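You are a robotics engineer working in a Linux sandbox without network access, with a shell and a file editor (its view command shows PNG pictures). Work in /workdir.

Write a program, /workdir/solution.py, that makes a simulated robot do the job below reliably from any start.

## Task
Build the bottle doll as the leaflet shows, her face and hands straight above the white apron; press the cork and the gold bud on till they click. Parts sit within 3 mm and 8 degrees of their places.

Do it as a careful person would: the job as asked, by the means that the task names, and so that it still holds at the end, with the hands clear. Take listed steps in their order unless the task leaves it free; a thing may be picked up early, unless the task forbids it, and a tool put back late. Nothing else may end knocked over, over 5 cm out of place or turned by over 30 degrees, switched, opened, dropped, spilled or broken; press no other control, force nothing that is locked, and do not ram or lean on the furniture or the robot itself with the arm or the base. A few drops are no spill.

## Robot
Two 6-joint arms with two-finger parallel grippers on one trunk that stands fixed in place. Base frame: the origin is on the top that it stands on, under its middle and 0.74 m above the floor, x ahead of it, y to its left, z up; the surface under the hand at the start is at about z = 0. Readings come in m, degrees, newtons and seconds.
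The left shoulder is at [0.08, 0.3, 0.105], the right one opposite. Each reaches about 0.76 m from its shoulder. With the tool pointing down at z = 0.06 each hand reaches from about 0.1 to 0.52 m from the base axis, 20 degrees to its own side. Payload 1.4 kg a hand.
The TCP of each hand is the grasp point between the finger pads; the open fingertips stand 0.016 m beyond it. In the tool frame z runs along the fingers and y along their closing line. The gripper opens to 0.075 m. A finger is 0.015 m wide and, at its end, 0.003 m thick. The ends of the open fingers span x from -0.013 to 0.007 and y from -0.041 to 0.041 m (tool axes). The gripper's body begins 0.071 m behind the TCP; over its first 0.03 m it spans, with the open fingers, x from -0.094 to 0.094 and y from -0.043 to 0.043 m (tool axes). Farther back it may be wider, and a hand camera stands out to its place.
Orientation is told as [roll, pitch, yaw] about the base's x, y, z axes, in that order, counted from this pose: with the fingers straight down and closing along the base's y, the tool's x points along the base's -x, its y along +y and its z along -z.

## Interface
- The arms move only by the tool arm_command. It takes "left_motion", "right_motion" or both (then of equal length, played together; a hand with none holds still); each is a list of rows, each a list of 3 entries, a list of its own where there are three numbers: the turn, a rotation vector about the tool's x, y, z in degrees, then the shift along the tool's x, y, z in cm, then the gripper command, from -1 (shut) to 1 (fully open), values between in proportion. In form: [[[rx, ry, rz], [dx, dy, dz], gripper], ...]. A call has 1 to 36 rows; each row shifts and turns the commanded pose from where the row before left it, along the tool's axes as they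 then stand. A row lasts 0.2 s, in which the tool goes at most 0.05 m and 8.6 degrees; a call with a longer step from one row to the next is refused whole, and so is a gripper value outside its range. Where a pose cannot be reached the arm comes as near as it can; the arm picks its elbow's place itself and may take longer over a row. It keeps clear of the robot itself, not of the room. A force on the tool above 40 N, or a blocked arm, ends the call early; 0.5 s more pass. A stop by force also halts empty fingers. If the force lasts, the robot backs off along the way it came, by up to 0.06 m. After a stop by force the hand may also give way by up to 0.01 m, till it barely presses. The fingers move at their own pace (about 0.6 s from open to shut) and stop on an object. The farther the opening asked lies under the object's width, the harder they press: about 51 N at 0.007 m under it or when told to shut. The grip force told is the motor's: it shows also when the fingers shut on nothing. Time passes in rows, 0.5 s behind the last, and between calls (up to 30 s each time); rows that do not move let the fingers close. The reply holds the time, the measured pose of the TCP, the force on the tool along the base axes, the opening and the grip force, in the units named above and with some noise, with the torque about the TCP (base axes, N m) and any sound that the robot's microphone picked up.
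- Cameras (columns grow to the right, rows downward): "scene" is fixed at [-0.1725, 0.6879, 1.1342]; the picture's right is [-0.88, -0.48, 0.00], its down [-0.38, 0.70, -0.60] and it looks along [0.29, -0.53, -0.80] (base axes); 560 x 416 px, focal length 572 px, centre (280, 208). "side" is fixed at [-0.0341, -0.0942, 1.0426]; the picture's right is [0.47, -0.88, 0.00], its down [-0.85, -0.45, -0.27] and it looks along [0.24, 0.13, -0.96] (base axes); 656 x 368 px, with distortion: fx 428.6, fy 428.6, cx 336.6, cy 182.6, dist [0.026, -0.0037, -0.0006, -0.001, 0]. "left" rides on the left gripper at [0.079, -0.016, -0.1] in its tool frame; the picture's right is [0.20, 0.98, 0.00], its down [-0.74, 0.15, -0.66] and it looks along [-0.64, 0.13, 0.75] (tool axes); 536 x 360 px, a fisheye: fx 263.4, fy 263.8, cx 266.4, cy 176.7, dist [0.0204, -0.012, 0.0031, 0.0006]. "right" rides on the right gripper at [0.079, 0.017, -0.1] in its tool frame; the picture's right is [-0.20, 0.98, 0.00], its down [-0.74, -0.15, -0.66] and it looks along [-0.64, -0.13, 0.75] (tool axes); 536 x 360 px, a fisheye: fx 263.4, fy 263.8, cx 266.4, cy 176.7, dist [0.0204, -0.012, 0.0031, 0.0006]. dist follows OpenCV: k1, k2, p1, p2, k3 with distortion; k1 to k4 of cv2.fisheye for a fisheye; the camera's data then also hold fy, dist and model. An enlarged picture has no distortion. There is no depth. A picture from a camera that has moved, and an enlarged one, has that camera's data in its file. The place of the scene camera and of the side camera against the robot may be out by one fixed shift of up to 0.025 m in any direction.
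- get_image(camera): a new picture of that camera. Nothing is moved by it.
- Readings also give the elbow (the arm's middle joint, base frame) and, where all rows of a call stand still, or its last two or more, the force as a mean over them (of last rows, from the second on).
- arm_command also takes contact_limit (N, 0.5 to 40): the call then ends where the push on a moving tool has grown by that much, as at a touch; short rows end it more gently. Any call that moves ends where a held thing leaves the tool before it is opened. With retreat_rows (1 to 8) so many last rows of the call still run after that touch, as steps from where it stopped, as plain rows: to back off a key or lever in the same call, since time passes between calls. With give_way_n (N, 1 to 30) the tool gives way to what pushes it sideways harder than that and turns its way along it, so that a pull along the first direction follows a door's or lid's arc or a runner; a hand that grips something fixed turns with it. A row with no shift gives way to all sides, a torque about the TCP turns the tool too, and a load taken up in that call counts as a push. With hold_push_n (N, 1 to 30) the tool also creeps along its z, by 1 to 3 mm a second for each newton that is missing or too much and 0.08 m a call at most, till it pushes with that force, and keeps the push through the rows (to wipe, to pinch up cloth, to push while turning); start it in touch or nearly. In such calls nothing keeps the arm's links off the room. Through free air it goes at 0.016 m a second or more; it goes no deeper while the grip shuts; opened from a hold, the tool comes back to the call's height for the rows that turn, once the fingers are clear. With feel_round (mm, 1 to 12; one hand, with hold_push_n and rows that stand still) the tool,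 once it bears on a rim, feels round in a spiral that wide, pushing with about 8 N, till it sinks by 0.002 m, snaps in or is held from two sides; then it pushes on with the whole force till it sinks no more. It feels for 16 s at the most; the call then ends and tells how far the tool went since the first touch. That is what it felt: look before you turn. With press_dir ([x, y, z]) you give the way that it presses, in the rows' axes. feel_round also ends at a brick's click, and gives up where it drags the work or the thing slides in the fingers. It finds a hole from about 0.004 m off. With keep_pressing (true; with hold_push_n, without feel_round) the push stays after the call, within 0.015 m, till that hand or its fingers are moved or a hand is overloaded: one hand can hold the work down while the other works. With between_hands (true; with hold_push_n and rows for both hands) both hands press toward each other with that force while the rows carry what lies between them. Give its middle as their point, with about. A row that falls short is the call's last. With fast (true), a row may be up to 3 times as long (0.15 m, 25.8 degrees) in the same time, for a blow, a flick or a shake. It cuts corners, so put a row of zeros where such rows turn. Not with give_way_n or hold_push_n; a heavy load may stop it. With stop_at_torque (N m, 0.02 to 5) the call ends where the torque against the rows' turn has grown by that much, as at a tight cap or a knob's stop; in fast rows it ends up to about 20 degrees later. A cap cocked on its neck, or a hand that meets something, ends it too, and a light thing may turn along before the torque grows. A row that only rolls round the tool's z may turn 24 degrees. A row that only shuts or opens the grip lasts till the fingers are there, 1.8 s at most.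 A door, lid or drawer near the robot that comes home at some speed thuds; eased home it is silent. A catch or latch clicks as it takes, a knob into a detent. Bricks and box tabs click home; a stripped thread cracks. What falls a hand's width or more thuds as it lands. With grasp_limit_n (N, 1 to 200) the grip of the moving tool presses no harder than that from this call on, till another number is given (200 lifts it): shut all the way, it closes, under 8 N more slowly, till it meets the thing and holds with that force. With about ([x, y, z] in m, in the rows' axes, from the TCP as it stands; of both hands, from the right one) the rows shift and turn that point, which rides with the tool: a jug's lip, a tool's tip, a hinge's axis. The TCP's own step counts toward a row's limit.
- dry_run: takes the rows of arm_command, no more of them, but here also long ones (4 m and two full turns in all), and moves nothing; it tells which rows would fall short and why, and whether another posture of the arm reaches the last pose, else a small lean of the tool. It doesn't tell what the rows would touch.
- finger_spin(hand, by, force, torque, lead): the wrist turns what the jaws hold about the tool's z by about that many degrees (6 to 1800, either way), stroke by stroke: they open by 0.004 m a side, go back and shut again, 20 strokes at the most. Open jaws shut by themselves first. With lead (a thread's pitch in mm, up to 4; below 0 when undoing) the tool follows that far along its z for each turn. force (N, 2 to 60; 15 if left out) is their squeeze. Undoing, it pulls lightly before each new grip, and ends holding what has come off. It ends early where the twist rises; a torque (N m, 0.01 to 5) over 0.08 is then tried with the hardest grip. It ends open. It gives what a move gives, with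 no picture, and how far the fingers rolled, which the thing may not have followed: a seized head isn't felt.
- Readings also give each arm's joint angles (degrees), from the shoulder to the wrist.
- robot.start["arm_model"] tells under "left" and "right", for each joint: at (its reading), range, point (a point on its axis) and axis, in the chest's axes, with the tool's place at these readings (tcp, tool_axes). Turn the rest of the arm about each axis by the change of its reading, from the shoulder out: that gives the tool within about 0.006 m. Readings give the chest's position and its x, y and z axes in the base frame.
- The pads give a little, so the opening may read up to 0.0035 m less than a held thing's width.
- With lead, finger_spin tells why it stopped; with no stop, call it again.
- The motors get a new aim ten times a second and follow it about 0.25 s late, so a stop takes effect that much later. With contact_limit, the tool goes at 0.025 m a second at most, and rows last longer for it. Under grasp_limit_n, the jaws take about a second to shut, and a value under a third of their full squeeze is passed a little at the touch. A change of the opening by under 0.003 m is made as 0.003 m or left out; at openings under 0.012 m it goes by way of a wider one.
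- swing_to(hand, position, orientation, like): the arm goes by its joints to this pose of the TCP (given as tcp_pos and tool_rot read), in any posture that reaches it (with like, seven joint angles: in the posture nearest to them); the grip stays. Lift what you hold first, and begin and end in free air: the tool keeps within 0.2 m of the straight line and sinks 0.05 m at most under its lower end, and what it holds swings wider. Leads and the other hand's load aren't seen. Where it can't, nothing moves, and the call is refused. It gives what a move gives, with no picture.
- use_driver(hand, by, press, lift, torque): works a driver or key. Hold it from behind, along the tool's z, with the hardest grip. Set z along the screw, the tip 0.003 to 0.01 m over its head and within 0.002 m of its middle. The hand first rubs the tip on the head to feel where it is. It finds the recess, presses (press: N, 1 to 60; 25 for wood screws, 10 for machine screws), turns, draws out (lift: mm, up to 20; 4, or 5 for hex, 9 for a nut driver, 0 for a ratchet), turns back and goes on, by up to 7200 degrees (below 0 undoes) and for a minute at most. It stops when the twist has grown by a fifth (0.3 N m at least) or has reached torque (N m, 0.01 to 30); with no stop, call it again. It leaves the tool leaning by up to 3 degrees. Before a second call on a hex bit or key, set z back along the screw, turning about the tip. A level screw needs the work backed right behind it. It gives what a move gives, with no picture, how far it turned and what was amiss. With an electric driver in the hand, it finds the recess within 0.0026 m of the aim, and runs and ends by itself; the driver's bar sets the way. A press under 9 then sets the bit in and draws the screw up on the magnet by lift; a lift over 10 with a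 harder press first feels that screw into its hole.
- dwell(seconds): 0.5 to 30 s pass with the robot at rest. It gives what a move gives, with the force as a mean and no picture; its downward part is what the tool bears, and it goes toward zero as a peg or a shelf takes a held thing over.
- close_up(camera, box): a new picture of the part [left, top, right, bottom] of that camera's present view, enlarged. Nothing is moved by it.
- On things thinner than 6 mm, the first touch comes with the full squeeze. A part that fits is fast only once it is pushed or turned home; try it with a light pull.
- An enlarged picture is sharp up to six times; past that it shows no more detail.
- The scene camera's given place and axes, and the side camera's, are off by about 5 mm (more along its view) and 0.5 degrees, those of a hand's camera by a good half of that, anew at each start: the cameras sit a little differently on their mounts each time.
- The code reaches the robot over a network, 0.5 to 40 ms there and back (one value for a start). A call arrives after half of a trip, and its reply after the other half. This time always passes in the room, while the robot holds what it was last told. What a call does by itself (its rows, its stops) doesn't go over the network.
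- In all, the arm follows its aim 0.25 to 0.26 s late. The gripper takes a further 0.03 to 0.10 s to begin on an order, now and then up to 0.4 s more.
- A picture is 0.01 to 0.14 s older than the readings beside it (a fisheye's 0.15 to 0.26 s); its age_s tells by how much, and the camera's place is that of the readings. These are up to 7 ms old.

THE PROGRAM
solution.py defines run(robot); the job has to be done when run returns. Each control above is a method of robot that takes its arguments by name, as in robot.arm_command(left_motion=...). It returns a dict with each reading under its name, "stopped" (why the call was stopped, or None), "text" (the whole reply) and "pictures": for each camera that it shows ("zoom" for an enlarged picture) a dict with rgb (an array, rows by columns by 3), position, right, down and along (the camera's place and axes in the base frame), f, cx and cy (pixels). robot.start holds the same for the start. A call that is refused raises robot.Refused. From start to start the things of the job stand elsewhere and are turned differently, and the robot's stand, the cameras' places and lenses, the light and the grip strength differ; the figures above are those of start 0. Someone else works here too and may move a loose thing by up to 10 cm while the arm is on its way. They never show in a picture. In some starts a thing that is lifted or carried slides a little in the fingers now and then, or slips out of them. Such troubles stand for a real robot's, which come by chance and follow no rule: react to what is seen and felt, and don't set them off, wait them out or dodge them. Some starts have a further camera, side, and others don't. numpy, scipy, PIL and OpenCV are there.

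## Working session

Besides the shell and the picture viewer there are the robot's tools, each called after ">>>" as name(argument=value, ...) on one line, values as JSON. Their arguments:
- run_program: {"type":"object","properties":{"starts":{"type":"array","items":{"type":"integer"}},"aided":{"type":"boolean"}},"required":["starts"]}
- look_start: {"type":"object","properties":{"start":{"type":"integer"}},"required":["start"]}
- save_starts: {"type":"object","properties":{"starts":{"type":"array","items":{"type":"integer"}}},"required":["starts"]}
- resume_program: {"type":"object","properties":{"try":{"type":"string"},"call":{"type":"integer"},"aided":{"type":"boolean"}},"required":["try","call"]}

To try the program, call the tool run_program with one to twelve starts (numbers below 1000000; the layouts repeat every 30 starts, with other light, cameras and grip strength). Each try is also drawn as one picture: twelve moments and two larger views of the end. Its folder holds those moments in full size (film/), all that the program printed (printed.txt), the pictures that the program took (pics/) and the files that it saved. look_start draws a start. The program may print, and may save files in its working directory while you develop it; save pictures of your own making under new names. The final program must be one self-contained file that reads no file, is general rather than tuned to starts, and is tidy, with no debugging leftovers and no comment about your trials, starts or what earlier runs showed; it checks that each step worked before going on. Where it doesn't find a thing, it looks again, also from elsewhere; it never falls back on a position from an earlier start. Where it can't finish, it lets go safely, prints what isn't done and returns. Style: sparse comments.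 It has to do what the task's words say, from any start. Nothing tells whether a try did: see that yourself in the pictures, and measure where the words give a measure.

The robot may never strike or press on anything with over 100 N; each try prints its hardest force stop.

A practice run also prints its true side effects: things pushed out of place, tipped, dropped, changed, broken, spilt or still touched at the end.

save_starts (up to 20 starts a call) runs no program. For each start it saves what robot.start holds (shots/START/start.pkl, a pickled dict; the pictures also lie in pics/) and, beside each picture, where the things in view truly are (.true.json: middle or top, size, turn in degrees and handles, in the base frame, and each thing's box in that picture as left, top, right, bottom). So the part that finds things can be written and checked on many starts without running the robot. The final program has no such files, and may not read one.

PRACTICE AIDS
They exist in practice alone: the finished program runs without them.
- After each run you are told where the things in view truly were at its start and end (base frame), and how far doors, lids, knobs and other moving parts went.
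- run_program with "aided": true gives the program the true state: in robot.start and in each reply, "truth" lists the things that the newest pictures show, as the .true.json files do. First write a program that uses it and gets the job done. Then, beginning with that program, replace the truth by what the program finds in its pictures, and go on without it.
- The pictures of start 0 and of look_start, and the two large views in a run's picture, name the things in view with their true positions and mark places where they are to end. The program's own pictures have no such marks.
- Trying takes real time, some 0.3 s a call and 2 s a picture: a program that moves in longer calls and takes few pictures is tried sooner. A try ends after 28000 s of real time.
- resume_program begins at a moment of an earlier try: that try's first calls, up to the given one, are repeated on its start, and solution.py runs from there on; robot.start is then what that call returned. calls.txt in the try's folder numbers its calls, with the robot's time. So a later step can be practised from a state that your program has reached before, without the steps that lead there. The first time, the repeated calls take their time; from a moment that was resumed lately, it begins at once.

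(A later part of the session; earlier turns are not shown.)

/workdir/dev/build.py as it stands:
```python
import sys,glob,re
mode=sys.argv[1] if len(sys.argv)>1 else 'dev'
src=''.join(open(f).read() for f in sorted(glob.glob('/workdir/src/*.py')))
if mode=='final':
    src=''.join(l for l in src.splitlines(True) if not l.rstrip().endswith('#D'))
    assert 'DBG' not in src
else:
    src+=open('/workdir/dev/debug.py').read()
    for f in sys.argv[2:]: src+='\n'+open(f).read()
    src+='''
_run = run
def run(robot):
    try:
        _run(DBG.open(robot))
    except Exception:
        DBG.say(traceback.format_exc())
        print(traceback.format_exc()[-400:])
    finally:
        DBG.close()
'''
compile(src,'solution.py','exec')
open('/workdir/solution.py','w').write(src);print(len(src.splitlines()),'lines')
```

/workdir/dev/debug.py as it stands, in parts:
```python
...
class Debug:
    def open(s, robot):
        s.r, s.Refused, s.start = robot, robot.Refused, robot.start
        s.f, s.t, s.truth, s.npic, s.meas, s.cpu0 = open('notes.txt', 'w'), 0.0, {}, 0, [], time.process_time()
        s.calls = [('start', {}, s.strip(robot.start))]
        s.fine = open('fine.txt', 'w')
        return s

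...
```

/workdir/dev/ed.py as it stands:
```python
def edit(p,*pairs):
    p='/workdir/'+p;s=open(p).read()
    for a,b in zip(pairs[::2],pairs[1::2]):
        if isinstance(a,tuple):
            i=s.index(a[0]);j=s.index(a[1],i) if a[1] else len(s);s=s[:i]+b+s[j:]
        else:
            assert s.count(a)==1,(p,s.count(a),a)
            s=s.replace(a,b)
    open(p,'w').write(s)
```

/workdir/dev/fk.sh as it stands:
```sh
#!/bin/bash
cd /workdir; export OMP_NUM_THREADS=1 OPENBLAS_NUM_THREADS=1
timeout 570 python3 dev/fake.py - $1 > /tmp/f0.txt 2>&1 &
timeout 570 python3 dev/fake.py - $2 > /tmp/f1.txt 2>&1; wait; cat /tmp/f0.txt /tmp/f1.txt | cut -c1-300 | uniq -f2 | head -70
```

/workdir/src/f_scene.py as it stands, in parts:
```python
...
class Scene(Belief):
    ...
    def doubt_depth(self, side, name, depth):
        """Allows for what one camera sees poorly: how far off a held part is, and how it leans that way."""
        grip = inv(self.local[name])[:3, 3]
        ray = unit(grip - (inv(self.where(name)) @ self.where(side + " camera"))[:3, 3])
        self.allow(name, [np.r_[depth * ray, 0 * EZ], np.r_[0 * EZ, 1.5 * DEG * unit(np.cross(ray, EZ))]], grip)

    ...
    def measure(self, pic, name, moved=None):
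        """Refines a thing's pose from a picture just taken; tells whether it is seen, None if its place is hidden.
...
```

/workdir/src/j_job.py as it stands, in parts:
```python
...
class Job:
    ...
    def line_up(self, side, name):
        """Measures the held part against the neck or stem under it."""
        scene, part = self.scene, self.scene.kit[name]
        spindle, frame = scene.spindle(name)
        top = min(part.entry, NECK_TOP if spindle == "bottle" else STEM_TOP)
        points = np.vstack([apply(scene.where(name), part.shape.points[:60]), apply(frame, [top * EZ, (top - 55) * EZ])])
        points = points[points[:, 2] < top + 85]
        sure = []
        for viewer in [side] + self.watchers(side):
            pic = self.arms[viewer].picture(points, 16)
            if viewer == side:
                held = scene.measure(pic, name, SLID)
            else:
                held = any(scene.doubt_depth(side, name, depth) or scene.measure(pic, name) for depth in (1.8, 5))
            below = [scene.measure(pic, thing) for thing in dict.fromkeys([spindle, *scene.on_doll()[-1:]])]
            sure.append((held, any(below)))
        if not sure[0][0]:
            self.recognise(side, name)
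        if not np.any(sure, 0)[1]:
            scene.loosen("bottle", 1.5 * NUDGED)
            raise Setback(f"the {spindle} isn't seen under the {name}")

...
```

```bash
cd /workdir && python3 - <<'E'
exec(open('/workdir/dev/ed.py').read())
edit('src/j_job.py',
'''                held = any(scene.doubt_depth(side, name, depth) or scene.measure(pic, name) for depth in (1.8, 5))
''',
'''                for depth in (1.8, 5):
                    scene.doubt_depth(side, name, depth)
                    if held := scene.measure(pic, name):
                        break
''')
E
cat dev/fake.py
```

```text
# kinematic dry run of the job with perfect sight
exec(open('/workdir/dev/lib.py').read())
np.set_printoptions(precision=1)
_kit=make_kit();make_kit=lambda:_kit
class Fake:
    class Refused(Exception): pass
    def __init__(s,start):
        s.start=start;s.T={k:read_pose(start,k) for k in SIDE};s.gap={k:75. for k in SIDE};s.t=0;s.n=0;s.job=None
    def arm_command(s,**k):
        k.pop('grasp_limit_n',0);(key,rows),=k.items();side=key[:-7];s.n+=1
        for w,d,g in rows:
            assert norm(w)<=8.6 and norm(d)<=5,(w,d)
            s.T[side]=s.T[side]@twist(np.r_[np.array(d)*10,np.array(w)*DEG]);s.t+=.2
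            if slack_of(inverse(s.T[side],side))<-1*DEG: DBG.say('SLACK',inverse(s.T[side],side)/DEG)
        s.gap[side]=(g+1)*37.5;a=s.job.arms[side];Tr=dict(s.T)
        if a.force.any():
            q=q0=inverse(s.T[side],side)
            for _ in range(30): q=q+.5*(q0-pushing(q,side,a.force))
            Tr[side]=forward(q,side)
            if a.force[2]<-1:
                n=[n for n in s.job.scene.kit if s.job.scene.parent.get(n)==side][0];Tr[side]=shifted(s.job.scene.read[side],-s.job.scene.misfit(n)[1]*EZ)
                if a.force[2]==-18: LOG.append(f'lean{np.arccos(-Tr[side][2,2])/DEG:.0f} dq{np.abs(q0-q).max()/DEG:.0f}')
        sc=s.job.scene;s.t+=.5
        for n,p in sc.kit.items():
            if sc.holder(n) and g==-1 and hand_shape(int(p.width-4)).distance(apply(inv(sc.where(side))@sc.where(n),p.shape.points)).min()<0: s.gap[side]=p.width
        r={'stopped':None,'text':'','heard':'snap' if a.force[2]<-16 else None,'t':s.t}
        for k in SIDE: r.update({k+'_tcp_pos':Tr[k][:3,3]/1000,k+'_tool_rot':Rotation.from_matrix(Tr[k][:3,:3]@DOWN).as_euler('xyz',True),k+'_finger_gap':s.gap[k]/1000,k+'_contact_force':[0,0,0]})
        return r
class D3(Quiet):
    def say(s,*a):
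        if VERB or a[0] in('SETBACK','GIVE UP','SLACK'): print('  ',f'{time.time()-T0:.0f}',*a,flush=True)
        if a[0]=='plan': LOG.append(f'{a[1][:5]} {a[3]}')
        if a[0]=='set down': LOG.append('sd')
        if len(LOG)>26 or LOG[-12:].count('sd')>3: raise GiveUp('loop')
        if a[0]=='aligned' and not a[3]: LOG.append('UNWATCHED')
DBG=D3();VERB=len(sys.argv)>3
def truth_of(n):
    out={}
    for f in glob.glob(f'shots/{n}/pics/*.true.json'): out.update({TRUE[t['name']]:t for t in json.load(open(f))['things'] if t['name'] in TRUE})
    return out
class J(Job):
    def begin(s):
        for side,a in s.arms.items(): a.glide(pose(tool_rot(0,10*DEG),np.r_[a.T[:2,3]-[15,0],185]));s.park(side)
        return True
    def take_stock(s):
        rng=np.random.default_rng(N);sc=s.scene
        for n,t in sorted(truth_of(N).items(),key=lambda x:x[0] in sc.kit):
            R=rotz((t['yaw']+(-90 if n in sc.kit else 90))*DEG);c=1000*np.array(t['centre']);p=c-R@BBOX[n]
            if n not in sc.kit: p[2]=0
            elif 3<t['tilt']<177:
                best=None
                for a in rng.uniform(0,6.28,72):
                    Q=rot(t['tilt']*DEG*(rotz(a)@EX))@R;T=pose(Q,c-Q@BBOX[n]);X=apply(T,sc.shapes[n].points);T=shifted(T,(18*(c[2]>30)-X[:,2].min())*EZ)
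                    sc.floor=-50;d=sc.above_ground(apply(T,sc.shapes[n].points)).min();d=abs(d)
                    if best is None or d<best[0]: best=d,T
                R,p=best[1][:3,:3],best[1][:3,3]
            else: p[2]=18 if n=='cork' or t['foot_top_z'][0]>.01 else 0
            sc.put(n,'table',pose(R,p),spread(.1,.1))
        sc.floor=72
        for n in sc.kit:
            c=sc.centre(n);c[2]=sc.support(c[None])[0]
            if not s.face(n,c): LOG.append('NOVIEW '+n)
        sc.floor=0;return True
    def look(s,*a): return True
    def line_up(s,*a): pass
    def find(s,n): raise GiveUp(n)
    def ground(s,n):
        sc=s.scene;T=sc.where(n)
        if tilt_of(T)<(40 if sc.kit[n].flips else 22)*DEG: sc.put(n,'table',pose(swing(T[:3,2],EZ)@T[:3,:3],np.r_[T[:2,3],sc.support(T[None,:3,3])[0]]),spread(.1,.1))
        LOG.append(f't{tilt_of(T)/DEG:.0f}')
for N in (range(int(sys.argv[1]),int(sys.argv[2])) if sys.argv[1]!='-' else eval(sys.argv[2]+',')):
    T0=time.time();LOG=[];r=Fake(pickle.load(open(f'shots/{N}/start.pkl','rb')));j=J(r.start and r);r.job=j
    try: j.build();j.withdraw()
    except (GiveUp,Setback) as e: LOG.append('FAIL '+str(e))
    print(N,f'{time.time()-T0:.0f}s {r.t:.0f}s {r.n}',j.scene.where('bottle')[:2,3],', '.join(LOG),flush=True)
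```

```bash
cd /workdir && python3 dev/build.py dev && dev/fk.sh 0,1,2,3,4,6,8,9,10 11,12,13,15,17,18,19,21,22
```

```text
2720 lines
0 55s 576s 363 [310.   0.] t0, sd, sash 1.11, bodic 1.24, neckl 1.43, cork 1.83, lean30 dq7, head 1.2, pad 1.55, large 0.82, small None, small 1.04, bud 3.19, lean38 dq12
1 64s 634s 393 [300.4  39.7] t0, sd, sash 1.05, bodic 1.17, neckl 1.43, cork 1.81, lean30 dq7, head None, head None, t4, sd, head 1.08, pad 1.75, large 0.78, small 1.55, bud 3.19, lean38 dq12
2 48s 657s 400 [310.   0.] t0, sd, sash 1.06, bodic 1.14, neckl 1.43, cork 1.84, lean30 dq7, head 1.15, pad 1.46, large 2.49, small None, t89, sd, small 0.84, bud 2.93, lean53 dq10
3 47s 642s 395 [310.  -0.] t0, sd, t0, sd, sash 1.14, bodic 1.13, neckl 1.44, cork 1.84, lean30 dq7, head 1.07, pad 1.94, large 0.94, small 1.41, bud 3.15, lean38 dq12
4 35s 601s 372 [310.2  -0.2] t0, sd, sash 1.05, bodic 1.11, neckl 1.44, cork 1.84, lean30 dq7, head 0.86, pad 1.57, large 0.74, small 1.17, bud 3.01, lean45 dq12
6 48s 709s 430 [310.   0.] t0, sd, sash 1.08, bodic 1.1, neckl 1.43, cork 1.84, lean30 dq7, head None, t49, sd, head None, t4, sd, head 1.39, pad 1.63, large 1.15, small 1.4, bud 3.14, lean38 dq12
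8 61s 724s 445 [310.3  -0.3] t0, sd, sash 1.05, bodic 1.12, neckl 1.44, cork 1.84, lean30 dq7, head None, t99, sd, head None, t38, sd, head None, t4, sd, head 0.86, pad 1.57, large 0.74, small 1.4, bud 3.01, lean38 dq12
9 35s 612s 385 [300.5 -69.7] t0, sd, sash 1.09, bodic 1.16, neckl 1.43, cork 1.92, lean30 dq8, head 0.91, pad 1.51, large 1.26, small 1.29, bud 3.02, lean37 dq11
10 47s 607s 385 [310.  -0.] t0, sd, sash 1.06, bodic 1.14, neckl 1.44, cork 1.84, lean30 dq7, head None, t0, sd, head 0.87, pad 1.93, large 0.83, small 1.05, bud 3.02, lean38 dq12
11 43s 635s 395 [310.  -0.] t0, sd, sash 1.07, bodic 1.19, neckl 1.43, cork 1.84, lean30 dq7, head None, t0, sd, head 1.03, pad 1.49, large 0.98, small 1.29, bud 3.15, lean38 dq12
12 31s 563s 364 [300.  10.] t0, sd, sash 1.09, bodic 1.15, neckl 1.43, cork 1.82, lean30 dq7, head 0.83, pad 1.73, large 0.8, small 1.03, bud 3.08, lean45 dq12
13 31s 559s 363 [310.   0.] t0, sd, sash 1.17, bodic 1.27, neckl 1.44, cork 1.83, lean30 dq7, head 1.2, pad 1.51, large 1.15, small 1.02, bud 3.07, lean38 dq12
15 37s 574s 363 [310.   0.] t0, sd, sash 1.07, bodic 1.27, neckl 1.43, cork 1.83, lean30 dq7, head 1.08, pad 1.53, large 0.75, small None, small 2.29, bud 3.02, lean38 dq12
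17 51s 645s 397 [300.  30.] t0, sd, sash 1.05, bodic 1.17, neckl 1.43, cork 1.82, lean30 dq7, head 1.06, pad 1.74, large 0.82, small None, t68, sd, small 0.79, bud 3.08, lean45 dq12
18 34s 563s 362 [310.   0.] t0, sd, sash 1.07, bodic 1.15, neckl 1.44, cork 1.83, lean30 dq7, head 1.08, pad 1.53, large 1.04, small 1.07, bud 3.08, lean38 dq12
19 30s 564s 362 [310.3   0.2] t0, sd, sash 1.05, bodic 1.21, neckl 1.43, cork 1.83, lean30 dq7, head 1.13, pad 1.08, large 0.78, small 1.3, bud 3.08, lean45 dq12
21 35s 586s 370 [300.  60.] t0, sd, sash 1.05, bodic 1.19, neckl 1.44, cork 1.8, lean22 dq5, head 1.06, pad 1.53, large 1.4, small 1.07, bud 3.12, lean53 dq10
22 40s 643s 400 [300.  20.] t0, sd, sash 1.06, bodic 1.17, neckl 1.43, cork 1.82, lean30 dq7, head None, t0, sd, head 0.78, pad 1.54, large 0.89, small 1.06, bud 3.02, lean45 dq12
```

```bash
cd /workdir && rm -rf /tmp/src_bak18 && cp -r src /tmp/src_bak18 && cp solution.py /tmp/solution_018.py
```

```text
(no output)
```

>>> run_program(starts=[120,121,122,123,125,127,128,130,133,134,145,146], aided=true)

```text
start 120: the program ran to its end; ended at 1096 s after 513 calls; force stops 0; side effects: none; picture: runs/018_start120/film.png
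truly, at the start (base frame, m): dress bottle middle [0.411, -0.005, 0.065], turned -15.0 degrees; yarn sash middle [0.28, 0.348, 0.023], turned 83.0 degrees; bodice middle [0.286, 0.26, 0.032], turned -72.0 degrees; pearl necklace middle [0.375, 0.337, 0.023], turned 83.0 degrees; doll head middle [0.195, -0.159, 0.036], turned 27.0 degrees; yarn pad middle [0.365, -0.385, 0.004], turned 71.0 degrees; large water pot middle [0.415, -0.133, 0.014], turned -117.0 degrees; small water pot middle [0.165, -0.306, 0.029], turned 40.0 degrees; long-stemmed cork middle [0.399, 0.242, 0.066], turned 83.0 degrees; gold bud middle [0.267, -0.249, 0.029], turned 86.0 degrees; bodice board middle [0.339, 0.296, 0.009], turned -97.0 degrees; bead board middle [0.272, -0.249, 0.014], turned -94.0 degrees; doll leaflet middle [0.591, -0.031, 0.133], turned -89.0 degrees; yellow t-shirt middle [0.533, 0.619, 0.032], its own corners (two of the hem, then the upper outer ends) [[0.454, 0.615, 0.001], [0.526, 0.623, 0.001], [0.582, 0.521, 0.001], [0.478, 0.696, 0.001]], the middle of its top edge [0.617, 0.596, 0.005], 21% lying open
truly, at the end (base frame, m): dress bottle middle [0.307, 0.003, 0.065], turned -49.0 degrees; yarn sash middle [0.308, 0.003, 0.085], turned -13.0 degrees; bodice middle [0.304, 0.0, 0.105], turned -50.0 degrees; pearl necklace middle [0.308, 0.003, 0.123], turned 15.0 degrees; doll head middle [0.312, 0.007, 0.154], turned -48.0 degrees; yarn pad middle [0.307, 0.003, 0.176], turned 121.0 degrees; large water pot middle [0.307, 0.003, 0.194], turned -94.0 degrees; small water pot middle [0.165, -0.306, 0.029], turned 40.0 degrees; long-stemmed cork middle [0.307, 0.003, 0.178], turned -20.0 degrees; gold bud middle [0.267, -0.249, 0.029], turned 86.0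 degrees; bodice board middle [0.339, 0.296, 0.009], turned -97.0 degrees; bead board middle [0.272, -0.249, 0.014], turned -94.0 degrees; yellow t-shirt middle [0.533, 0.619, 0.032], its own corners (two of the hem, then the upper outer ends) [[0.454, 0.615, 0.001], [0.526, 0.623, 0.001], [0.582, 0.521, 0.001], [0.478, 0.696, 0.001]], the middle of its top edge [0.617, 0.596, 0.005], 21% lying open
Stopped: the small pot won't go into place. Not done: small pot, bud

start 121: the program ran to its end; ended at 902 s after 617 calls; force stops 0; side effects: none; picture: runs/018_start121/film.png
truly, at the start (base frame, m): dress bottle middle [0.365, 0.007, 0.065], turned -156.0 degrees; yarn sash middle [0.341, 0.305, 0.023], turned 86.0 degrees; bodice middle [0.351, 0.217, 0.032], turned -69.0 degrees; pearl necklace middle [0.436, 0.298, 0.023], turned 86.0 degrees; doll head middle [0.284, -0.064, 0.017], turned 156.0 degrees; yarn pad middle [0.247, -0.364, 0.022], turned 46.0 degrees; large water pot middle [0.368, -0.223, 0.032], turned -164.0 degrees; small water pot middle [0.178, -0.369, 0.029], turned 147.0 degrees; long-stemmed cork middle [0.465, 0.206, 0.066], turned 86.0 degrees; gold bud middle [0.27, -0.262, 0.029], turned 96.0 degrees; bodice board middle [0.403, 0.255, 0.009], turned -94.0 degrees; bead board middle [0.275, -0.262, 0.014], turned -84.0 degrees; doll leaflet middle [0.649, 0.075, 0.133], turned -89.0 degrees; yellow t-shirt middle [0.583, 0.569, 0.032], its own corners (two of the hem, then the upper outer ends) [[0.504, 0.565, 0.001], [0.576, 0.573, 0.001], [0.632, 0.471, 0.001], [0.528, 0.646, 0.001]], the middle of its top edge [0.667, 0.546, 0.005], 21% lying open
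truly, at the end (base frame, m): dress bottle middle [0.299, 0.033, 0.065], turned -51.0 degrees; yarn sash middle [0.299, 0.033, 0.085], turned 36.0 degrees; bodice middle [0.295, 0.031, 0.105], turned -51.0 degrees; pearl necklace middle [0.299, 0.034, 0.123], turned 35.0 degrees; doll head middle [0.304, 0.038, 0.154], turned -51.0 degrees; yarn pad middle [0.299, 0.034, 0.176], turned 57.0 degrees; large water pot middle [0.299, 0.034, 0.194], turned -125.0 degrees; small water pot middle [0.298, 0.035, 0.219], turned -69.0 degrees; long-stemmed cork middle [0.299, 0.034, 0.178], turned 88.0 degrees; gold bud middle [0.298, 0.035, 0.242], turned 134.0 degrees; bead board middle [0.275, -0.262, 0.014], turned -85.0 degrees; bodice board middle [0.403, 0.255, 0.009], turned -94.0 degrees; yellow t-shirt middle [0.583, 0.569, 0.032], its own corners (two of the hem, then the upper outer ends) [[0.504, 0.565, 0.001], [0.576, 0.573, 0.001], [0.632, 0.471, 0.001], [0.528, 0.646, 0.001]], the middle of its top edge [0.667, 0.546, 0.005], 21% lying open
The doll is built.

start 122: the program ran to its end; ended at 857 s after 615 calls; force stops 0; side effects: none; picture: runs/018_start122/film.png
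truly, at the start (base frame, m): dress bottle middle [0.445, -0.004, 0.065], turned 41.0 degrees; yarn sash middle [0.35, 0.228, 0.023], turned 90.0 degrees; bodice middle [0.366, 0.142, 0.032], turned -65.0 degrees; pearl necklace middle [0.445, 0.228, 0.023], turned 90.0 degrees; doll head middle [0.336, -0.3, 0.037], turned -15.0 degrees; yarn pad middle [0.407, -0.38, 0.022], turned -61.0 degrees; large water pot middle [0.533, -0.395, 0.017], turned 17.0 degrees; small water pot middle [0.54, -0.352, 0.014], turned -118.0 degrees; long-stemmed cork middle [0.48, 0.138, 0.066], turned 90.0 degrees; gold bud middle [0.392, -0.335, 0.029], turned 86.0 degrees; bead board middle [0.397, -0.335, 0.014], turned -94.0 degrees; bodice board middle [0.415, 0.183, 0.009], turned -90.0 degrees; yellow t-shirt middle [0.583, 0.519, 0.032], its own corners (two of the hem, then the upper outer ends) [[0.504, 0.515, 0.001], [0.576, 0.523, 0.001], [0.632, 0.421, 0.001], [0.528, 0.596, 0.001]], the middle of its top edge [0.667, 0.496, 0.005], 21% lying open; doll leaflet middle [0.653, -0.05, 0.133], turned -89.0 degrees
truly, at the end (base frame, m): dress bottle middle [0.31, 0.002, 0.065], turned -49.0 degrees; yarn sash middle [0.31, 0.002, 0.085], turned 55.0 degrees; bodice middle [0.306, -0.001, 0.105], turned -50.0 degrees; pearl necklace middle [0.31, 0.002, 0.123], turned 44.0 degrees; doll head middle [0.315, 0.006, 0.154], turned -50.0 degrees; yarn pad middle [0.31, 0.002, 0.176], turned 5.0 degrees; large water pot middle [0.309, 0.001, 0.194], turned 43.0 degrees; small water pot middle [0.31, 0.002, 0.219], turned -46.0 degrees; long-stemmed cork middle [0.31, 0.002, 0.178], turned 9.0 degrees; gold bud middle [0.31, 0.002, 0.242], turned 180.0 degrees; bead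 board middle [0.397, -0.335, 0.014], turned -94.0 degrees; bodice board middle [0.415, 0.183, 0.009], turned -90.0 degrees; yellow t-shirt middle [0.583, 0.519, 0.032], its own corners (two of the hem, then the upper outer ends) [[0.504, 0.515, 0.001], [0.576, 0.523, 0.001], [0.632, 0.421, 0.001], [0.528, 0.596, 0.001]], the middle of its top edge [0.667, 0.496, 0.005], 21% lying open
The doll is built.

start 123: the program ran to its end; ended at 949 s after 649 calls; force stops 0; side effects: none; picture: runs/018_start123/film.png
truly, at the start (base frame, m): dress bottle middle [0.406, -0.143, 0.065], turned 100.0 degrees; yarn sash middle [0.259, 0.227, 0.023], turned 89.0 degrees; bodice middle [0.274, 0.14, 0.032], turned -66.0 degrees; pearl necklace middle [0.354, 0.226, 0.023], turned 89.0 degrees; doll head middle [0.312, -0.15, 0.017], turned -125.0 degrees; yarn pad middle [0.209, -0.274, 0.022], turned -33.0 degrees; large water pot middle [0.272, -0.374, 0.032], turned -167.0 degrees; small water pot middle [0.21, -0.329, 0.029], turned -168.0 degrees; long-stemmed cork middle [0.388, 0.135, 0.066], turned 89.0 degrees; gold bud middle [0.262, -0.319, 0.029], turned 76.0 degrees; bodice board middle [0.323, 0.181, 0.009], turned -91.0 degrees; bead board middle [0.266, -0.32, 0.014], turned -104.0 degrees; doll leaflet middle [0.601, -0.123, 0.133], turned -93.0 degrees; yellow t-shirt middle [0.533, 0.519, 0.032], its own corners (two of the hem, then the upper outer ends) [[0.454, 0.515, 0.001], [0.526, 0.523, 0.001], [0.582, 0.421, 0.001], [0.478, 0.596, 0.001]], the middle of its top edge [0.617, 0.496, 0.005], 21% lying open
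truly, at the end (base frame, m): dress bottle middle [0.309, -0.002, 0.065], turned -50.0 degrees; yarn sash middle [0.309, -0.002, 0.085], turned 27.0 degrees; bodice middle [0.305, -0.004, 0.105], turned -48.0 degrees; pearl necklace middle [0.309, -0.001, 0.123], turned 49.0 degrees; doll head middle [0.315, 0.003, 0.154], turned -49.0 degrees; yarn pad middle [0.309, -0.001, 0.176], turned -39.0 degrees; large water pot middle [0.309, -0.002, 0.194], turned -132.0 degrees; small water pot middle [0.31, -0.001, 0.219], turned -58.0 degrees; long-stemmed cork middle [0.309, -0.002, 0.178], turned 115.0 degrees; gold bud middle [0.31, -0.002, 0.242], turned 108.0 degrees; bead board middle [0.267, -0.32, 0.014], turned -104.0 degrees; bodice board middle [0.323, 0.181, 0.009], turned -91.0 degrees; yellow t-shirt middle [0.533, 0.519, 0.032], its own corners (two of the hem, then the upper outer ends) [[0.454, 0.515, 0.001], [0.526, 0.523, 0.001], [0.582, 0.421, 0.001], [0.478, 0.596, 0.001]], the middle of its top edge [0.617, 0.496, 0.005], 21% lying open; doll leaflet middle [0.601, -0.123, 0.133], turned -93.0 degrees
The doll is built.

start 125: the program ran to its end; ended at 723 s after 462 calls; force stops 0; side effects: none; picture: runs/018_start125/film.png
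truly, at the start (base frame, m): dress bottle middle [0.284, -0.019, 0.065], turned -69.0 degrees; yarn sash middle [0.275, 0.336, 0.023], turned 95.0 degrees; bodice middle [0.298, 0.251, 0.032], turned -60.0 degrees; pearl necklace middle [0.369, 0.345, 0.023], turned 95.0 degrees; doll head middle [0.475, -0.145, 0.017], turned 140.0 degrees; yarn pad middle [0.273, -0.291, 0.022], turned 3.0 degrees; large water pot middle [0.399, -0.286, 0.032], turned -74.0 degrees; small water pot middle [0.288, -0.173, 0.029], turned -113.0 degrees; long-stemmed cork middle [0.412, 0.258, 0.066], turned 95.0 degrees; gold bud middle [0.295, -0.244, 0.029], turned 116.0 degrees; bodice board middle [0.343, 0.297, 0.009], turned -85.0 degrees; bead board middle [0.299, -0.242, 0.014], turned -64.0 degrees; doll leaflet middle [0.605, 0.042, 0.133], turned -94.0 degrees; yellow t-shirt middle [0.533, 0.619, 0.032], its own corners (two of the hem, then the upper outer ends) [[0.454, 0.615, 0.001], [0.526, 0.623, 0.001], [0.582, 0.521, 0.001], [0.478, 0.696, 0.001]], the middle of its top edge [0.617, 0.596, 0.005], 21% lying open
truly, at the end (base frame, m): dress bottle middle [0.284, -0.019, 0.065], turned -69.0 degrees; yarn sash middle [0.284, -0.019, 0.085], turned 55.0 degrees; bodice middle [0.28, -0.02, 0.105], turned -68.0 degrees; pearl necklace middle [0.284, -0.019, 0.123], turned 24.0 degrees; doll head middle [0.4, -0.383, 0.021], turned 90.0 degrees; yarn pad middle [0.273, -0.291, 0.022], turned 3.0 degrees; large water pot middle [0.399, -0.286, 0.032], turned -74.0 degrees; small water pot middle [0.288, -0.173, 0.029], turned -113.0 degrees; long-stemmed cork middle [0.284, -0.018, 0.178], turned 20.0 degrees; gold bud middle [0.295, -0.244, 0.029], turned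 116.0 degrees; bodice board middle [0.343, 0.297, 0.009], turned -85.0 degrees; bead board middle [0.299, -0.242, 0.014], turned -64.0 degrees; yellow t-shirt middle [0.533, 0.619, 0.032], its own corners (two of the hem, then the upper outer ends) [[0.454, 0.615, 0.001], [0.526, 0.623, 0.001], [0.582, 0.521, 0.001], [0.478, 0.696, 0.001]], the middle of its top edge [0.617, 0.596, 0.005], 21% lying open
Stopped: the head won't go into place. Not done: head, pad, large pot, small pot, bud

start 127: the program ran to its end; ended at 831 s after 570 calls; force stops 0; side effects: none; picture: runs/018_start127/film.png
truly, at the start (base frame, m): dress bottle middle [0.345, 0.07, 0.065], turned 105.0 degrees; yarn sash middle [0.31, 0.307, 0.023], turned 86.0 degrees; bodice middle [0.321, 0.219, 0.032], turned -69.0 degrees; pearl necklace middle [0.405, 0.301, 0.023], turned 86.0 degrees; doll head middle [0.288, -0.122, 0.036], turned 45.0 degrees; yarn pad middle [0.247, -0.304, 0.014], turned 165.0 degrees; large water pot middle [0.169, -0.226, 0.032], turned 82.0 degrees; small water pot middle [0.381, -0.231, 0.029], turned 84.0 degrees; long-stemmed cork middle [0.434, 0.209, 0.066], turned 86.0 degrees; gold bud middle [0.264, -0.198, 0.029], turned 88.0 degrees; bodice board middle [0.372, 0.258, 0.009], turned -94.0 degrees; bead board middle [0.269, -0.198, 0.014], turned -92.0 degrees; yellow t-shirt middle [0.583, 0.569, 0.032], its own corners (two of the hem, then the upper outer ends) [[0.504, 0.565, 0.001], [0.576, 0.573, 0.001], [0.632, 0.471, 0.001], [0.528, 0.646, 0.001]], the middle of its top edge [0.667, 0.546, 0.005], 21% lying open; doll leaflet middle [0.641, 0.044, 0.133], turned -94.0 degrees
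truly, at the end (base frame, m): dress bottle middle [0.31, 0.0, 0.065], turned -34.0 degrees; yarn sash middle [0.31, -0.001, 0.085], turned 36.0 degrees; bodice middle [0.307, -0.004, 0.105], turned -34.0 degrees; pearl necklace middle [0.31, 0.0, 0.123], turned 32.0 degrees; doll head middle [0.314, 0.005, 0.154], turned -34.0 degrees; yarn pad middle [0.31, 0.0, 0.176], turned -57.0 degrees; large water pot middle [0.31, 0.0, 0.194], turned 27.0 degrees; small water pot middle [0.31, 0.0, 0.219], turned 121.0 degrees; long-stemmed cork middle [0.31, 0.0, 0.178], turned 85.0 degrees; gold bud middle [0.31, 0.0, 0.242], turned 76.0 degrees; bodice board middle [0.372, 0.258, 0.009], turned -94.0 degrees; bead board middle [0.269, -0.198, 0.014], turned -92.0 degrees; yellow t-shirt middle [0.583, 0.569, 0.032], its own corners (two of the hem, then the upper outer ends) [[0.504, 0.565, 0.001], [0.576, 0.573, 0.001], [0.632, 0.471, 0.001], [0.528, 0.646, 0.001]], the middle of its top edge [0.667, 0.546, 0.005], 21% lying open
The doll is built.

start 128: the program ran to its end; ended at 959 s after 656 calls; force stops 0; side effects: none; picture: runs/018_start128/film.png
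truly, at the start (base frame, m): dress bottle middle [0.41, -0.004, 0.065], turned 177.0 degrees; yarn sash middle [0.326, 0.287, 0.023], turned 97.0 degrees; bodice middle [0.353, 0.203, 0.032], turned -58.0 degrees; pearl necklace middle [0.42, 0.299, 0.023], turned 97.0 degrees; doll head middle [0.231, -0.112, 0.016], turned 84.0 degrees; yarn pad middle [0.49, -0.273, 0.004], turned -128.0 degrees; large water pot middle [0.437, -0.217, 0.032], turned -81.0 degrees; small water pot middle [0.345, -0.133, 0.011], turned -134.0 degrees; long-stemmed cork middle [0.466, 0.214, 0.066], turned 97.0 degrees; gold bud middle [0.335, -0.25, 0.029], turned 95.0 degrees; bodice board middle [0.396, 0.251, 0.009], turned -83.0 degrees; bead board middle [0.34, -0.25, 0.014], turned -85.0 degrees; yellow t-shirt middle [0.583, 0.569, 0.032], its own corners (two of the hem, then the upper outer ends) [[0.504, 0.565, 0.001], [0.576, 0.573, 0.001], [0.632, 0.471, 0.001], [0.528, 0.646, 0.001]], the middle of its top edge [0.667, 0.546, 0.005], 21% lying open; doll leaflet middle [0.657, 0.022, 0.133], turned -88.0 degrees
truly, at the end (base frame, m): dress bottle middle [0.31, -0.002, 0.065], turned -57.0 degrees; yarn sash middle [0.309, -0.002, 0.085], turned 49.0 degrees; bodice middle [0.307, -0.004, 0.105], turned -56.0 degrees; pearl necklace middle [0.31, -0.002, 0.123], turned 48.0 degrees; doll head middle [0.316, 0.002, 0.154], turned -56.0 degrees; yarn pad middle [0.311, -0.002, 0.176], turned -28.0 degrees; large water pot middle [0.311, -0.002, 0.194], turned -45.0 degrees; small water pot middle [0.311, -0.002, 0.219], turned -171.0 degrees; long-stemmed cork middle [0.31, -0.002, 0.179], turned 11.0 degrees; gold bud middle [0.311, -0.002, 0.242], turned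 178.0 degrees; bead board middle [0.34, -0.25, 0.014], turned -85.0 degrees; bodice board middle [0.396, 0.251, 0.009], turned -83.0 degrees; yellow t-shirt middle [0.583, 0.569, 0.032], its own corners (two of the hem, then the upper outer ends) [[0.504, 0.565, 0.001], [0.576, 0.573, 0.001], [0.632, 0.471, 0.001], [0.528, 0.646, 0.001]], the middle of its top edge [0.667, 0.546, 0.005], 21% lying open
The doll is built.

start 130: the program ran to its end; ended at 846 s after 606 calls; force stops 0; side effects: none; picture: runs/018_start130/film.png
truly, at the start (base frame, m): dress bottle middle [0.471, 0.019, 0.065], turned -69.0 degrees; yarn sash middle [0.34, 0.253, 0.023], turned 91.0 degrees; bodice middle [0.357, 0.166, 0.032], turned -64.0 degrees; pearl necklace middle [0.435, 0.254, 0.023], turned 91.0 degrees; doll head middle [0.274, -0.37, 0.036], turned 9.0 degrees; yarn pad middle [0.226, -0.305, 0.022], turned 44.0 degrees; large water pot middle [0.328, -0.231, 0.032], turned 179.0 degrees; small water pot middle [0.369, -0.323, 0.029], turned -128.0 degrees; long-stemmed cork middle [0.471, 0.164, 0.066], turned 91.0 degrees; gold bud middle [0.331, -0.3, 0.029], turned 67.0 degrees; bead board middle [0.335, -0.302, 0.014], turned -113.0 degrees; bodice board middle [0.405, 0.209, 0.009], turned -89.0 degrees; yellow t-shirt middle [0.583, 0.519, 0.032], its own corners (two of the hem, then the upper outer ends) [[0.504, 0.515, 0.001], [0.576, 0.523, 0.001], [0.632, 0.421, 0.001], [0.528, 0.596, 0.001]], the middle of its top edge [0.667, 0.496, 0.005], 21% lying open; doll leaflet middle [0.659, -0.061, 0.133], turned -88.0 degrees
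truly, at the end (base frame, m): dress bottle middle [0.307, 0.001, 0.065], turned -50.0 degrees; yarn sash middle [0.307, 0.001, 0.085], turned 56.0 degrees; bodice middle [0.304, -0.001, 0.105], turned -49.0 degrees; pearl necklace middle [0.307, 0.001, 0.123], turned 49.0 degrees; doll head middle [0.312, 0.006, 0.154], turned -50.0 degrees; yarn pad middle [0.307, 0.001, 0.176], turned 157.0 degrees; large water pot middle [0.307, 0.001, 0.194], turned -147.0 degrees; small water pot middle [0.308, 0.001, 0.219], turned -77.0 degrees; long-stemmed cork middle [0.307, 0.001, 0.178], turned 10.0 degrees; gold bud middle [0.308, 0.001, 0.242], turned 151.0 degrees; bead board middle [0.335, -0.302, 0.014], turned -113.0 degrees; bodice board middle [0.405, 0.209, 0.009], turned -89.0 degrees; yellow t-shirt middle [0.583, 0.519, 0.032], its own corners (two of the hem, then the upper outer ends) [[0.504, 0.515, 0.001], [0.576, 0.523, 0.001], [0.632, 0.421, 0.001], [0.528, 0.596, 0.001]], the middle of its top edge [0.667, 0.496, 0.005], 21% lying open
The doll is built.

start 133: the program ran to its end; ended at 823 s after 588 calls; force stops 0; side effects: none; picture: runs/018_start133/film.png
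truly, at the start (base frame, m): dress bottle middle [0.374, 0.097, 0.065], turned 92.0 degrees; yarn sash middle [0.251, 0.307, 0.023], turned 108.0 degrees; bodice middle [0.293, 0.23, 0.032], turned -47.0 degrees; pearl necklace middle [0.341, 0.337, 0.023], turned 108.0 degrees; doll head middle [0.246, -0.287, 0.036], turned -7.0 degrees; yarn pad middle [0.356, -0.253, 0.022], turned 25.0 degrees; large water pot middle [0.408, -0.125, 0.02], turned 168.0 degrees; small water pot middle [0.414, -0.237, 0.029], turned 166.0 degrees; long-stemmed cork middle [0.402, 0.262, 0.066], turned 108.0 degrees; gold bud middle [0.303, -0.235, 0.029], turned 116.0 degrees; bodice board middle [0.327, 0.285, 0.009], turned -72.0 degrees; bead board middle [0.308, -0.233, 0.014], turned -64.0 degrees; doll leaflet middle [0.6, -0.032, 0.133], turned -86.0 degrees; yellow t-shirt middle [0.533, 0.619, 0.032], its own corners (two of the hem, then the upper outer ends) [[0.454, 0.615, 0.001], [0.526, 0.623, 0.001], [0.582, 0.521, 0.001], [0.478, 0.696, 0.001]], the middle of its top edge [0.617, 0.596, 0.005], 21% lying open
truly, at the end (base frame, m): dress bottle middle [0.309, 0.003, 0.065], turned -51.0 degrees; yarn sash middle [0.308, 0.003, 0.085], turned 88.0 degrees; bodice middle [0.305, 0.0, 0.105], turned -50.0 degrees; pearl necklace middle [0.309, 0.003, 0.123], turned 45.0 degrees; doll head middle [0.314, 0.007, 0.154], turned -49.0 degrees; yarn pad middle [0.309, 0.003, 0.176], turned 60.0 degrees; large water pot middle [0.309, 0.003, 0.194], turned -165.0 degrees; small water pot middle [0.309, 0.003, 0.219], turned -174.0 degrees; long-stemmed cork middle [0.309, 0.003, 0.178], turned 115.0 degrees; gold bud middle [0.309, 0.004, 0.242], turned -146.0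 degrees; bodice board middle [0.327, 0.285, 0.009], turned -72.0 degrees; bead board middle [0.308, -0.233, 0.014], turned -64.0 degrees; yellow t-shirt middle [0.533, 0.619, 0.032], its own corners (two of the hem, then the upper outer ends) [[0.454, 0.615, 0.001], [0.526, 0.623, 0.001], [0.582, 0.521, 0.001], [0.478, 0.696, 0.001]], the middle of its top edge [0.617, 0.596, 0.005], 21% lying open
The doll is built.

start 134: the program ran to its end; ended at 809 s after 573 calls; force stops 0; side effects: none; picture: runs/018_start134/film.png
truly, at the start (base frame, m): dress bottle middle [0.311, 0.071, 0.065], turned 132.0 degrees; yarn sash middle [0.305, 0.387, 0.023], turned 101.0 degrees; bodice middle [0.337, 0.304, 0.032], turned -54.0 degrees; pearl necklace middle [0.398, 0.405, 0.023], turned 101.0 degrees; doll head middle [0.5, -0.095, 0.036], turned -4.0 degrees; yarn pad middle [0.472, -0.2, 0.022], turned 58.0 degrees; large water pot middle [0.478, -0.267, 0.032], turned 125.0 degrees; small water pot middle [0.373, -0.144, 0.029], turned -6.0 degrees; long-stemmed cork middle [0.45, 0.323, 0.066], turned 101.0 degrees; gold bud middle [0.39, -0.182, 0.029], turned 84.0 degrees; bodice board middle [0.377, 0.355, 0.009], turned -79.0 degrees; bead board middle [0.395, -0.182, 0.014], turned -96.0 degrees; doll leaflet middle [0.654, 0.069, 0.133], turned -94.0 degrees; yellow t-shirt middle [0.583, 0.669, 0.032], its own corners (two of the hem, then the upper outer ends) [[0.504, 0.665, 0.001], [0.576, 0.673, 0.001], [0.632, 0.571, 0.001], [0.528, 0.746, 0.001]], the middle of its top edge [0.667, 0.646, 0.005], 21% lying open
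truly, at the end (base frame, m): dress bottle middle [0.3, 0.013, 0.065], turned -42.0 degrees; yarn sash middle [0.3, 0.013, 0.085], turned 35.0 degrees; bodice middle [0.297, 0.01, 0.105], turned -40.0 degrees; pearl necklace middle [0.301, 0.013, 0.123], turned 30.0 degrees; doll head middle [0.305, 0.018, 0.154], turned -42.0 degrees; yarn pad middle [0.3, 0.013, 0.176], turned 93.0 degrees; large water pot middle [0.3, 0.013, 0.194], turned 178.0 degrees; small water pot middle [0.299, 0.013, 0.219], turned 17.0 degrees; long-stemmed cork middle [0.3, 0.013, 0.178], turned -4.0 degrees; gold bud middle [0.3, 0.013, 0.242], turned 93.0 degrees; bodice board middle [0.377, 0.355, 0.009], turned -79.0 degrees; bead board middle [0.395, -0.182, 0.014], turned -96.0 degrees; yellow t-shirt middle [0.583, 0.669, 0.032], its own corners (two of the hem, then the upper outer ends) [[0.504, 0.665, 0.001], [0.576, 0.673, 0.001], [0.632, 0.571, 0.001], [0.528, 0.746, 0.001]], the middle of its top edge [0.667, 0.646, 0.005], 21% lying open
The doll is built.

start 145: the program ran to its end; ended at 930 s after 644 calls; force stops 0; side effects: none; picture: runs/018_start145/film.png
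truly, at the start (base frame, m): dress bottle middle [0.351, 0.026, 0.065], turned 78.0 degrees; yarn sash middle [0.301, 0.28, 0.023], turned 103.0 degrees; bodice middle [0.336, 0.199, 0.032], turned -52.0 degrees; pearl necklace middle [0.394, 0.301, 0.023], turned 103.0 degrees; doll head middle [0.471, -0.109, 0.016], turned -98.0 degrees; yarn pad middle [0.38, -0.392, 0.022], turned -57.0 degrees; large water pot middle [0.308, -0.365, 0.032], turned 125.0 degrees; small water pot middle [0.317, -0.422, 0.029], turned 111.0 degrees; long-stemmed cork middle [0.448, 0.221, 0.066], turned 103.0 degrees; gold bud middle [0.376, -0.306, 0.029], turned 108.0 degrees; bead board middle [0.381, -0.304, 0.014], turned -72.0 degrees; bodice board middle [0.375, 0.25, 0.009], turned -77.0 degrees; yellow t-shirt middle [0.583, 0.569, 0.032], its own corners (two of the hem, then the upper outer ends) [[0.504, 0.565, 0.001], [0.576, 0.573, 0.001], [0.632, 0.471, 0.001], [0.528, 0.646, 0.001]], the middle of its top edge [0.667, 0.546, 0.005], 21% lying open; doll leaflet middle [0.65, 0.02, 0.133], turned -87.0 degrees
truly, at the end (base frame, m): dress bottle middle [0.307, 0.0, 0.065], turned -50.0 degrees; yarn sash middle [0.308, 0.0, 0.085], turned 52.0 degrees; bodice middle [0.304, -0.003, 0.105], turned -49.0 degrees; pearl necklace middle [0.308, 0.0, 0.123], turned 43.0 degrees; doll head middle [0.312, 0.004, 0.154], turned -50.0 degrees; yarn pad middle [0.308, 0.0, 0.176], turned 7.0 degrees; large water pot middle [0.307, 0.001, 0.194], turned 159.0 degrees; small water pot middle [0.307, 0.0, 0.219], turned 176.0 degrees; long-stemmed cork middle [0.307, 0.0, 0.178], turned 9.0 degrees; gold bud middle [0.307, 0.0, 0.242], turned -171.0 degrees; bead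 board middle [0.381, -0.305, 0.014], turned -72.0 degrees; bodice board middle [0.375, 0.25, 0.009], turned -77.0 degrees; yellow t-shirt middle [0.583, 0.569, 0.032], its own corners (two of the hem, then the upper outer ends) [[0.504, 0.565, 0.001], [0.576, 0.573, 0.001], [0.632, 0.471, 0.001], [0.528, 0.646, 0.001]], the middle of its top edge [0.667, 0.546, 0.005], 21% lying open
The doll is built.

start 146: the program ran to its end; ended at 747 s after 538 calls; force stops 0; side effects: none; picture: runs/018_start146/film.png
truly, at the start (base frame, m): dress bottle middle [0.329, -0.018, 0.065], turned -44.0 degrees; yarn sash middle [0.32, 0.24, 0.023], turned 98.0 degrees; bodice middle [0.347, 0.156, 0.032], turned -57.0 degrees; pearl necklace middle [0.414, 0.252, 0.023], turned 98.0 degrees; doll head middle [0.261, -0.212, 0.036], turned -53.0 degrees; yarn pad middle [0.345, -0.183, 0.014], turned 56.0 degrees; large water pot middle [0.212, -0.322, 0.032], turned -69.0 degrees; small water pot middle [0.378, -0.249, 0.029], turned -123.0 degrees; long-stemmed cork middle [0.46, 0.168, 0.066], turned 98.0 degrees; gold bud middle [0.264, -0.291, 0.029], turned 89.0 degrees; bodice board middle [0.39, 0.204, 0.009], turned -82.0 degrees; bead board middle [0.269, -0.291, 0.014], turned -91.0 degrees; yellow t-shirt middle [0.583, 0.519, 0.032], its own corners (two of the hem, then the upper outer ends) [[0.504, 0.515, 0.001], [0.576, 0.523, 0.001], [0.632, 0.421, 0.001], [0.528, 0.596, 0.001]], the middle of its top edge [0.667, 0.496, 0.005], 21% lying open; doll leaflet middle [0.656, -0.11, 0.133], turned -88.0 degrees
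truly, at the end (base frame, m): dress bottle middle [0.329, -0.018, 0.065], turned -44.0 degrees; yarn sash middle [0.33, -0.018, 0.085], turned 65.0 degrees; bodice middle [0.326, -0.021, 0.105], turned -44.0 degrees; pearl necklace middle [0.329, -0.017, 0.123], turned 60.0 degrees; doll head middle [0.334, -0.013, 0.154], turned -45.0 degrees; yarn pad middle [0.33, -0.018, 0.176], turned 27.0 degrees; large water pot middle [0.33, -0.018, 0.194], turned -67.0 degrees; small water pot middle [0.33, -0.018, 0.219], turned -93.0 degrees; long-stemmed cork middle [0.33, -0.018, 0.178], turned 41.0 degrees; gold bud middle [0.33, -0.018, 0.242], turned 86.0 degrees; bead board middle [0.269, -0.291, 0.014], turned -91.0 degrees; bodice board middle [0.39, 0.204, 0.009], turned -82.0 degrees; yellow t-shirt middle [0.583, 0.519, 0.032], its own corners (two of the hem, then the upper outer ends) [[0.504, 0.515, 0.001], [0.576, 0.523, 0.001], [0.632, 0.421, 0.001], [0.528, 0.596, 0.001]], the middle of its top edge [0.667, 0.496, 0.005], 21% lying open
The doll is built.
```

```bash
cd /workdir && for d in runs/018_start*; do echo "== $d"; grep -h "SETBACK\|GIVE UP\|watched False\|leant\|CRASH" $d/notes.txt | cut -c1-150; done
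```

```text
== runs/018_start120
[65 174s c75] SETBACK the bottle isn't as it was
[491 781s c181] SETBACK the left arm stopped: left hand out of reach, approached as far as the arm can
[492 806s c205] SETBACK the left arm stopped: left hand out of reach, approached as far as the arm can
[493 832s c230] SETBACK the left arm stopped: left hand out of reach, approached as far as the arm can
[496 864s c255] SETBACK the left arm stopped: left hand out of reach, approached as far as the arm can
[498 894s c282] SETBACK the left arm stopped: left hand out of reach, approached as far as the arm can
[500 929s c310] SETBACK the left arm stopped: left hand out of reach, approached as far as the arm can
[502 960s c335] SETBACK the left arm stopped: left hand out of reach, approached as far as the arm can
[505 996s c364] SETBACK the left arm stopped: left hand out of reach, approached as far as the arm can
[507 1028s c393] SETBACK the left arm stopped: left hand out of reach, approached as far as the arm can
[509 1061s c420] SETBACK the left arm stopped: left hand out of reach, approached as far as the arm can
[511 1088s c440] SETBACK the left arm stopped: left hand out of reach, approached as far as the arm can
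[511 1088s c440] GIVE UP the small pot won't go into place
== runs/018_start121
== runs/018_start122
[262 401s c105] SETBACK the cork sticks
[491 706s c154] SETBACK the small pot isn't as it was
[534 759s c163] SETBACK the small pot is hidden
[591 827s c176] SETBACK the bud is hidden
== runs/018_start123
[335 542s c130] SETBACK the head isn't as it was
[555 832s c169] SETBACK the small pot is hidden
[621 914s c185] SETBACK the bud is hidden
[640 934s c195] SETBACK the bud is hidden
== runs/018_start125
[261 412s c111] SETBACK the grip on the head isn't right
[266 430s c120] SETBACK the head isn't as it was
[313 520s c141] SETBACK the head isn't as it was
[318 535s c148] SETBACK the head isn't as it was
[342 576s c156] SETBACK the head isn't as it was
[377 623s c163] SETBACK the head sticks
[397 641s c166] SETBACK the head sticks
[417 660s c169] SETBACK the head sticks
[429 672s c172] SETBACK the head has shifted in the fingers
[446 698s c175] SETBACK the head isn't as it was
[457 712s c177] SETBACK the head isn't as it was
[458 713s c177] SETBACK the right arm stopped: stopped in row 1 (right hand): the held thing left the tool; the commanded pose is now the measured one
[458 713s c177] GIVE UP the head won't go into place
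== runs/018_start127
[71 172s c74] SETBACK the bottle isn't as it was
[88 202s c77] SETBACK the bottle isn't as it was
== runs/018_start128
[305 497s c127] SETBACK the head isn't as it was
[375 601s c146] SETBACK the pad isn't as it was
[647 944s c211] SETBACK the bud is hidden
== runs/018_start130
== runs/018_start133
== runs/018_start134
[493 713s c150] SETBACK the small pot is hidden
== runs/018_start145
[339 532s c125] SETBACK the head isn't as it was
[344 547s c132] SETBACK the head isn't as it was
== runs/018_start146
```

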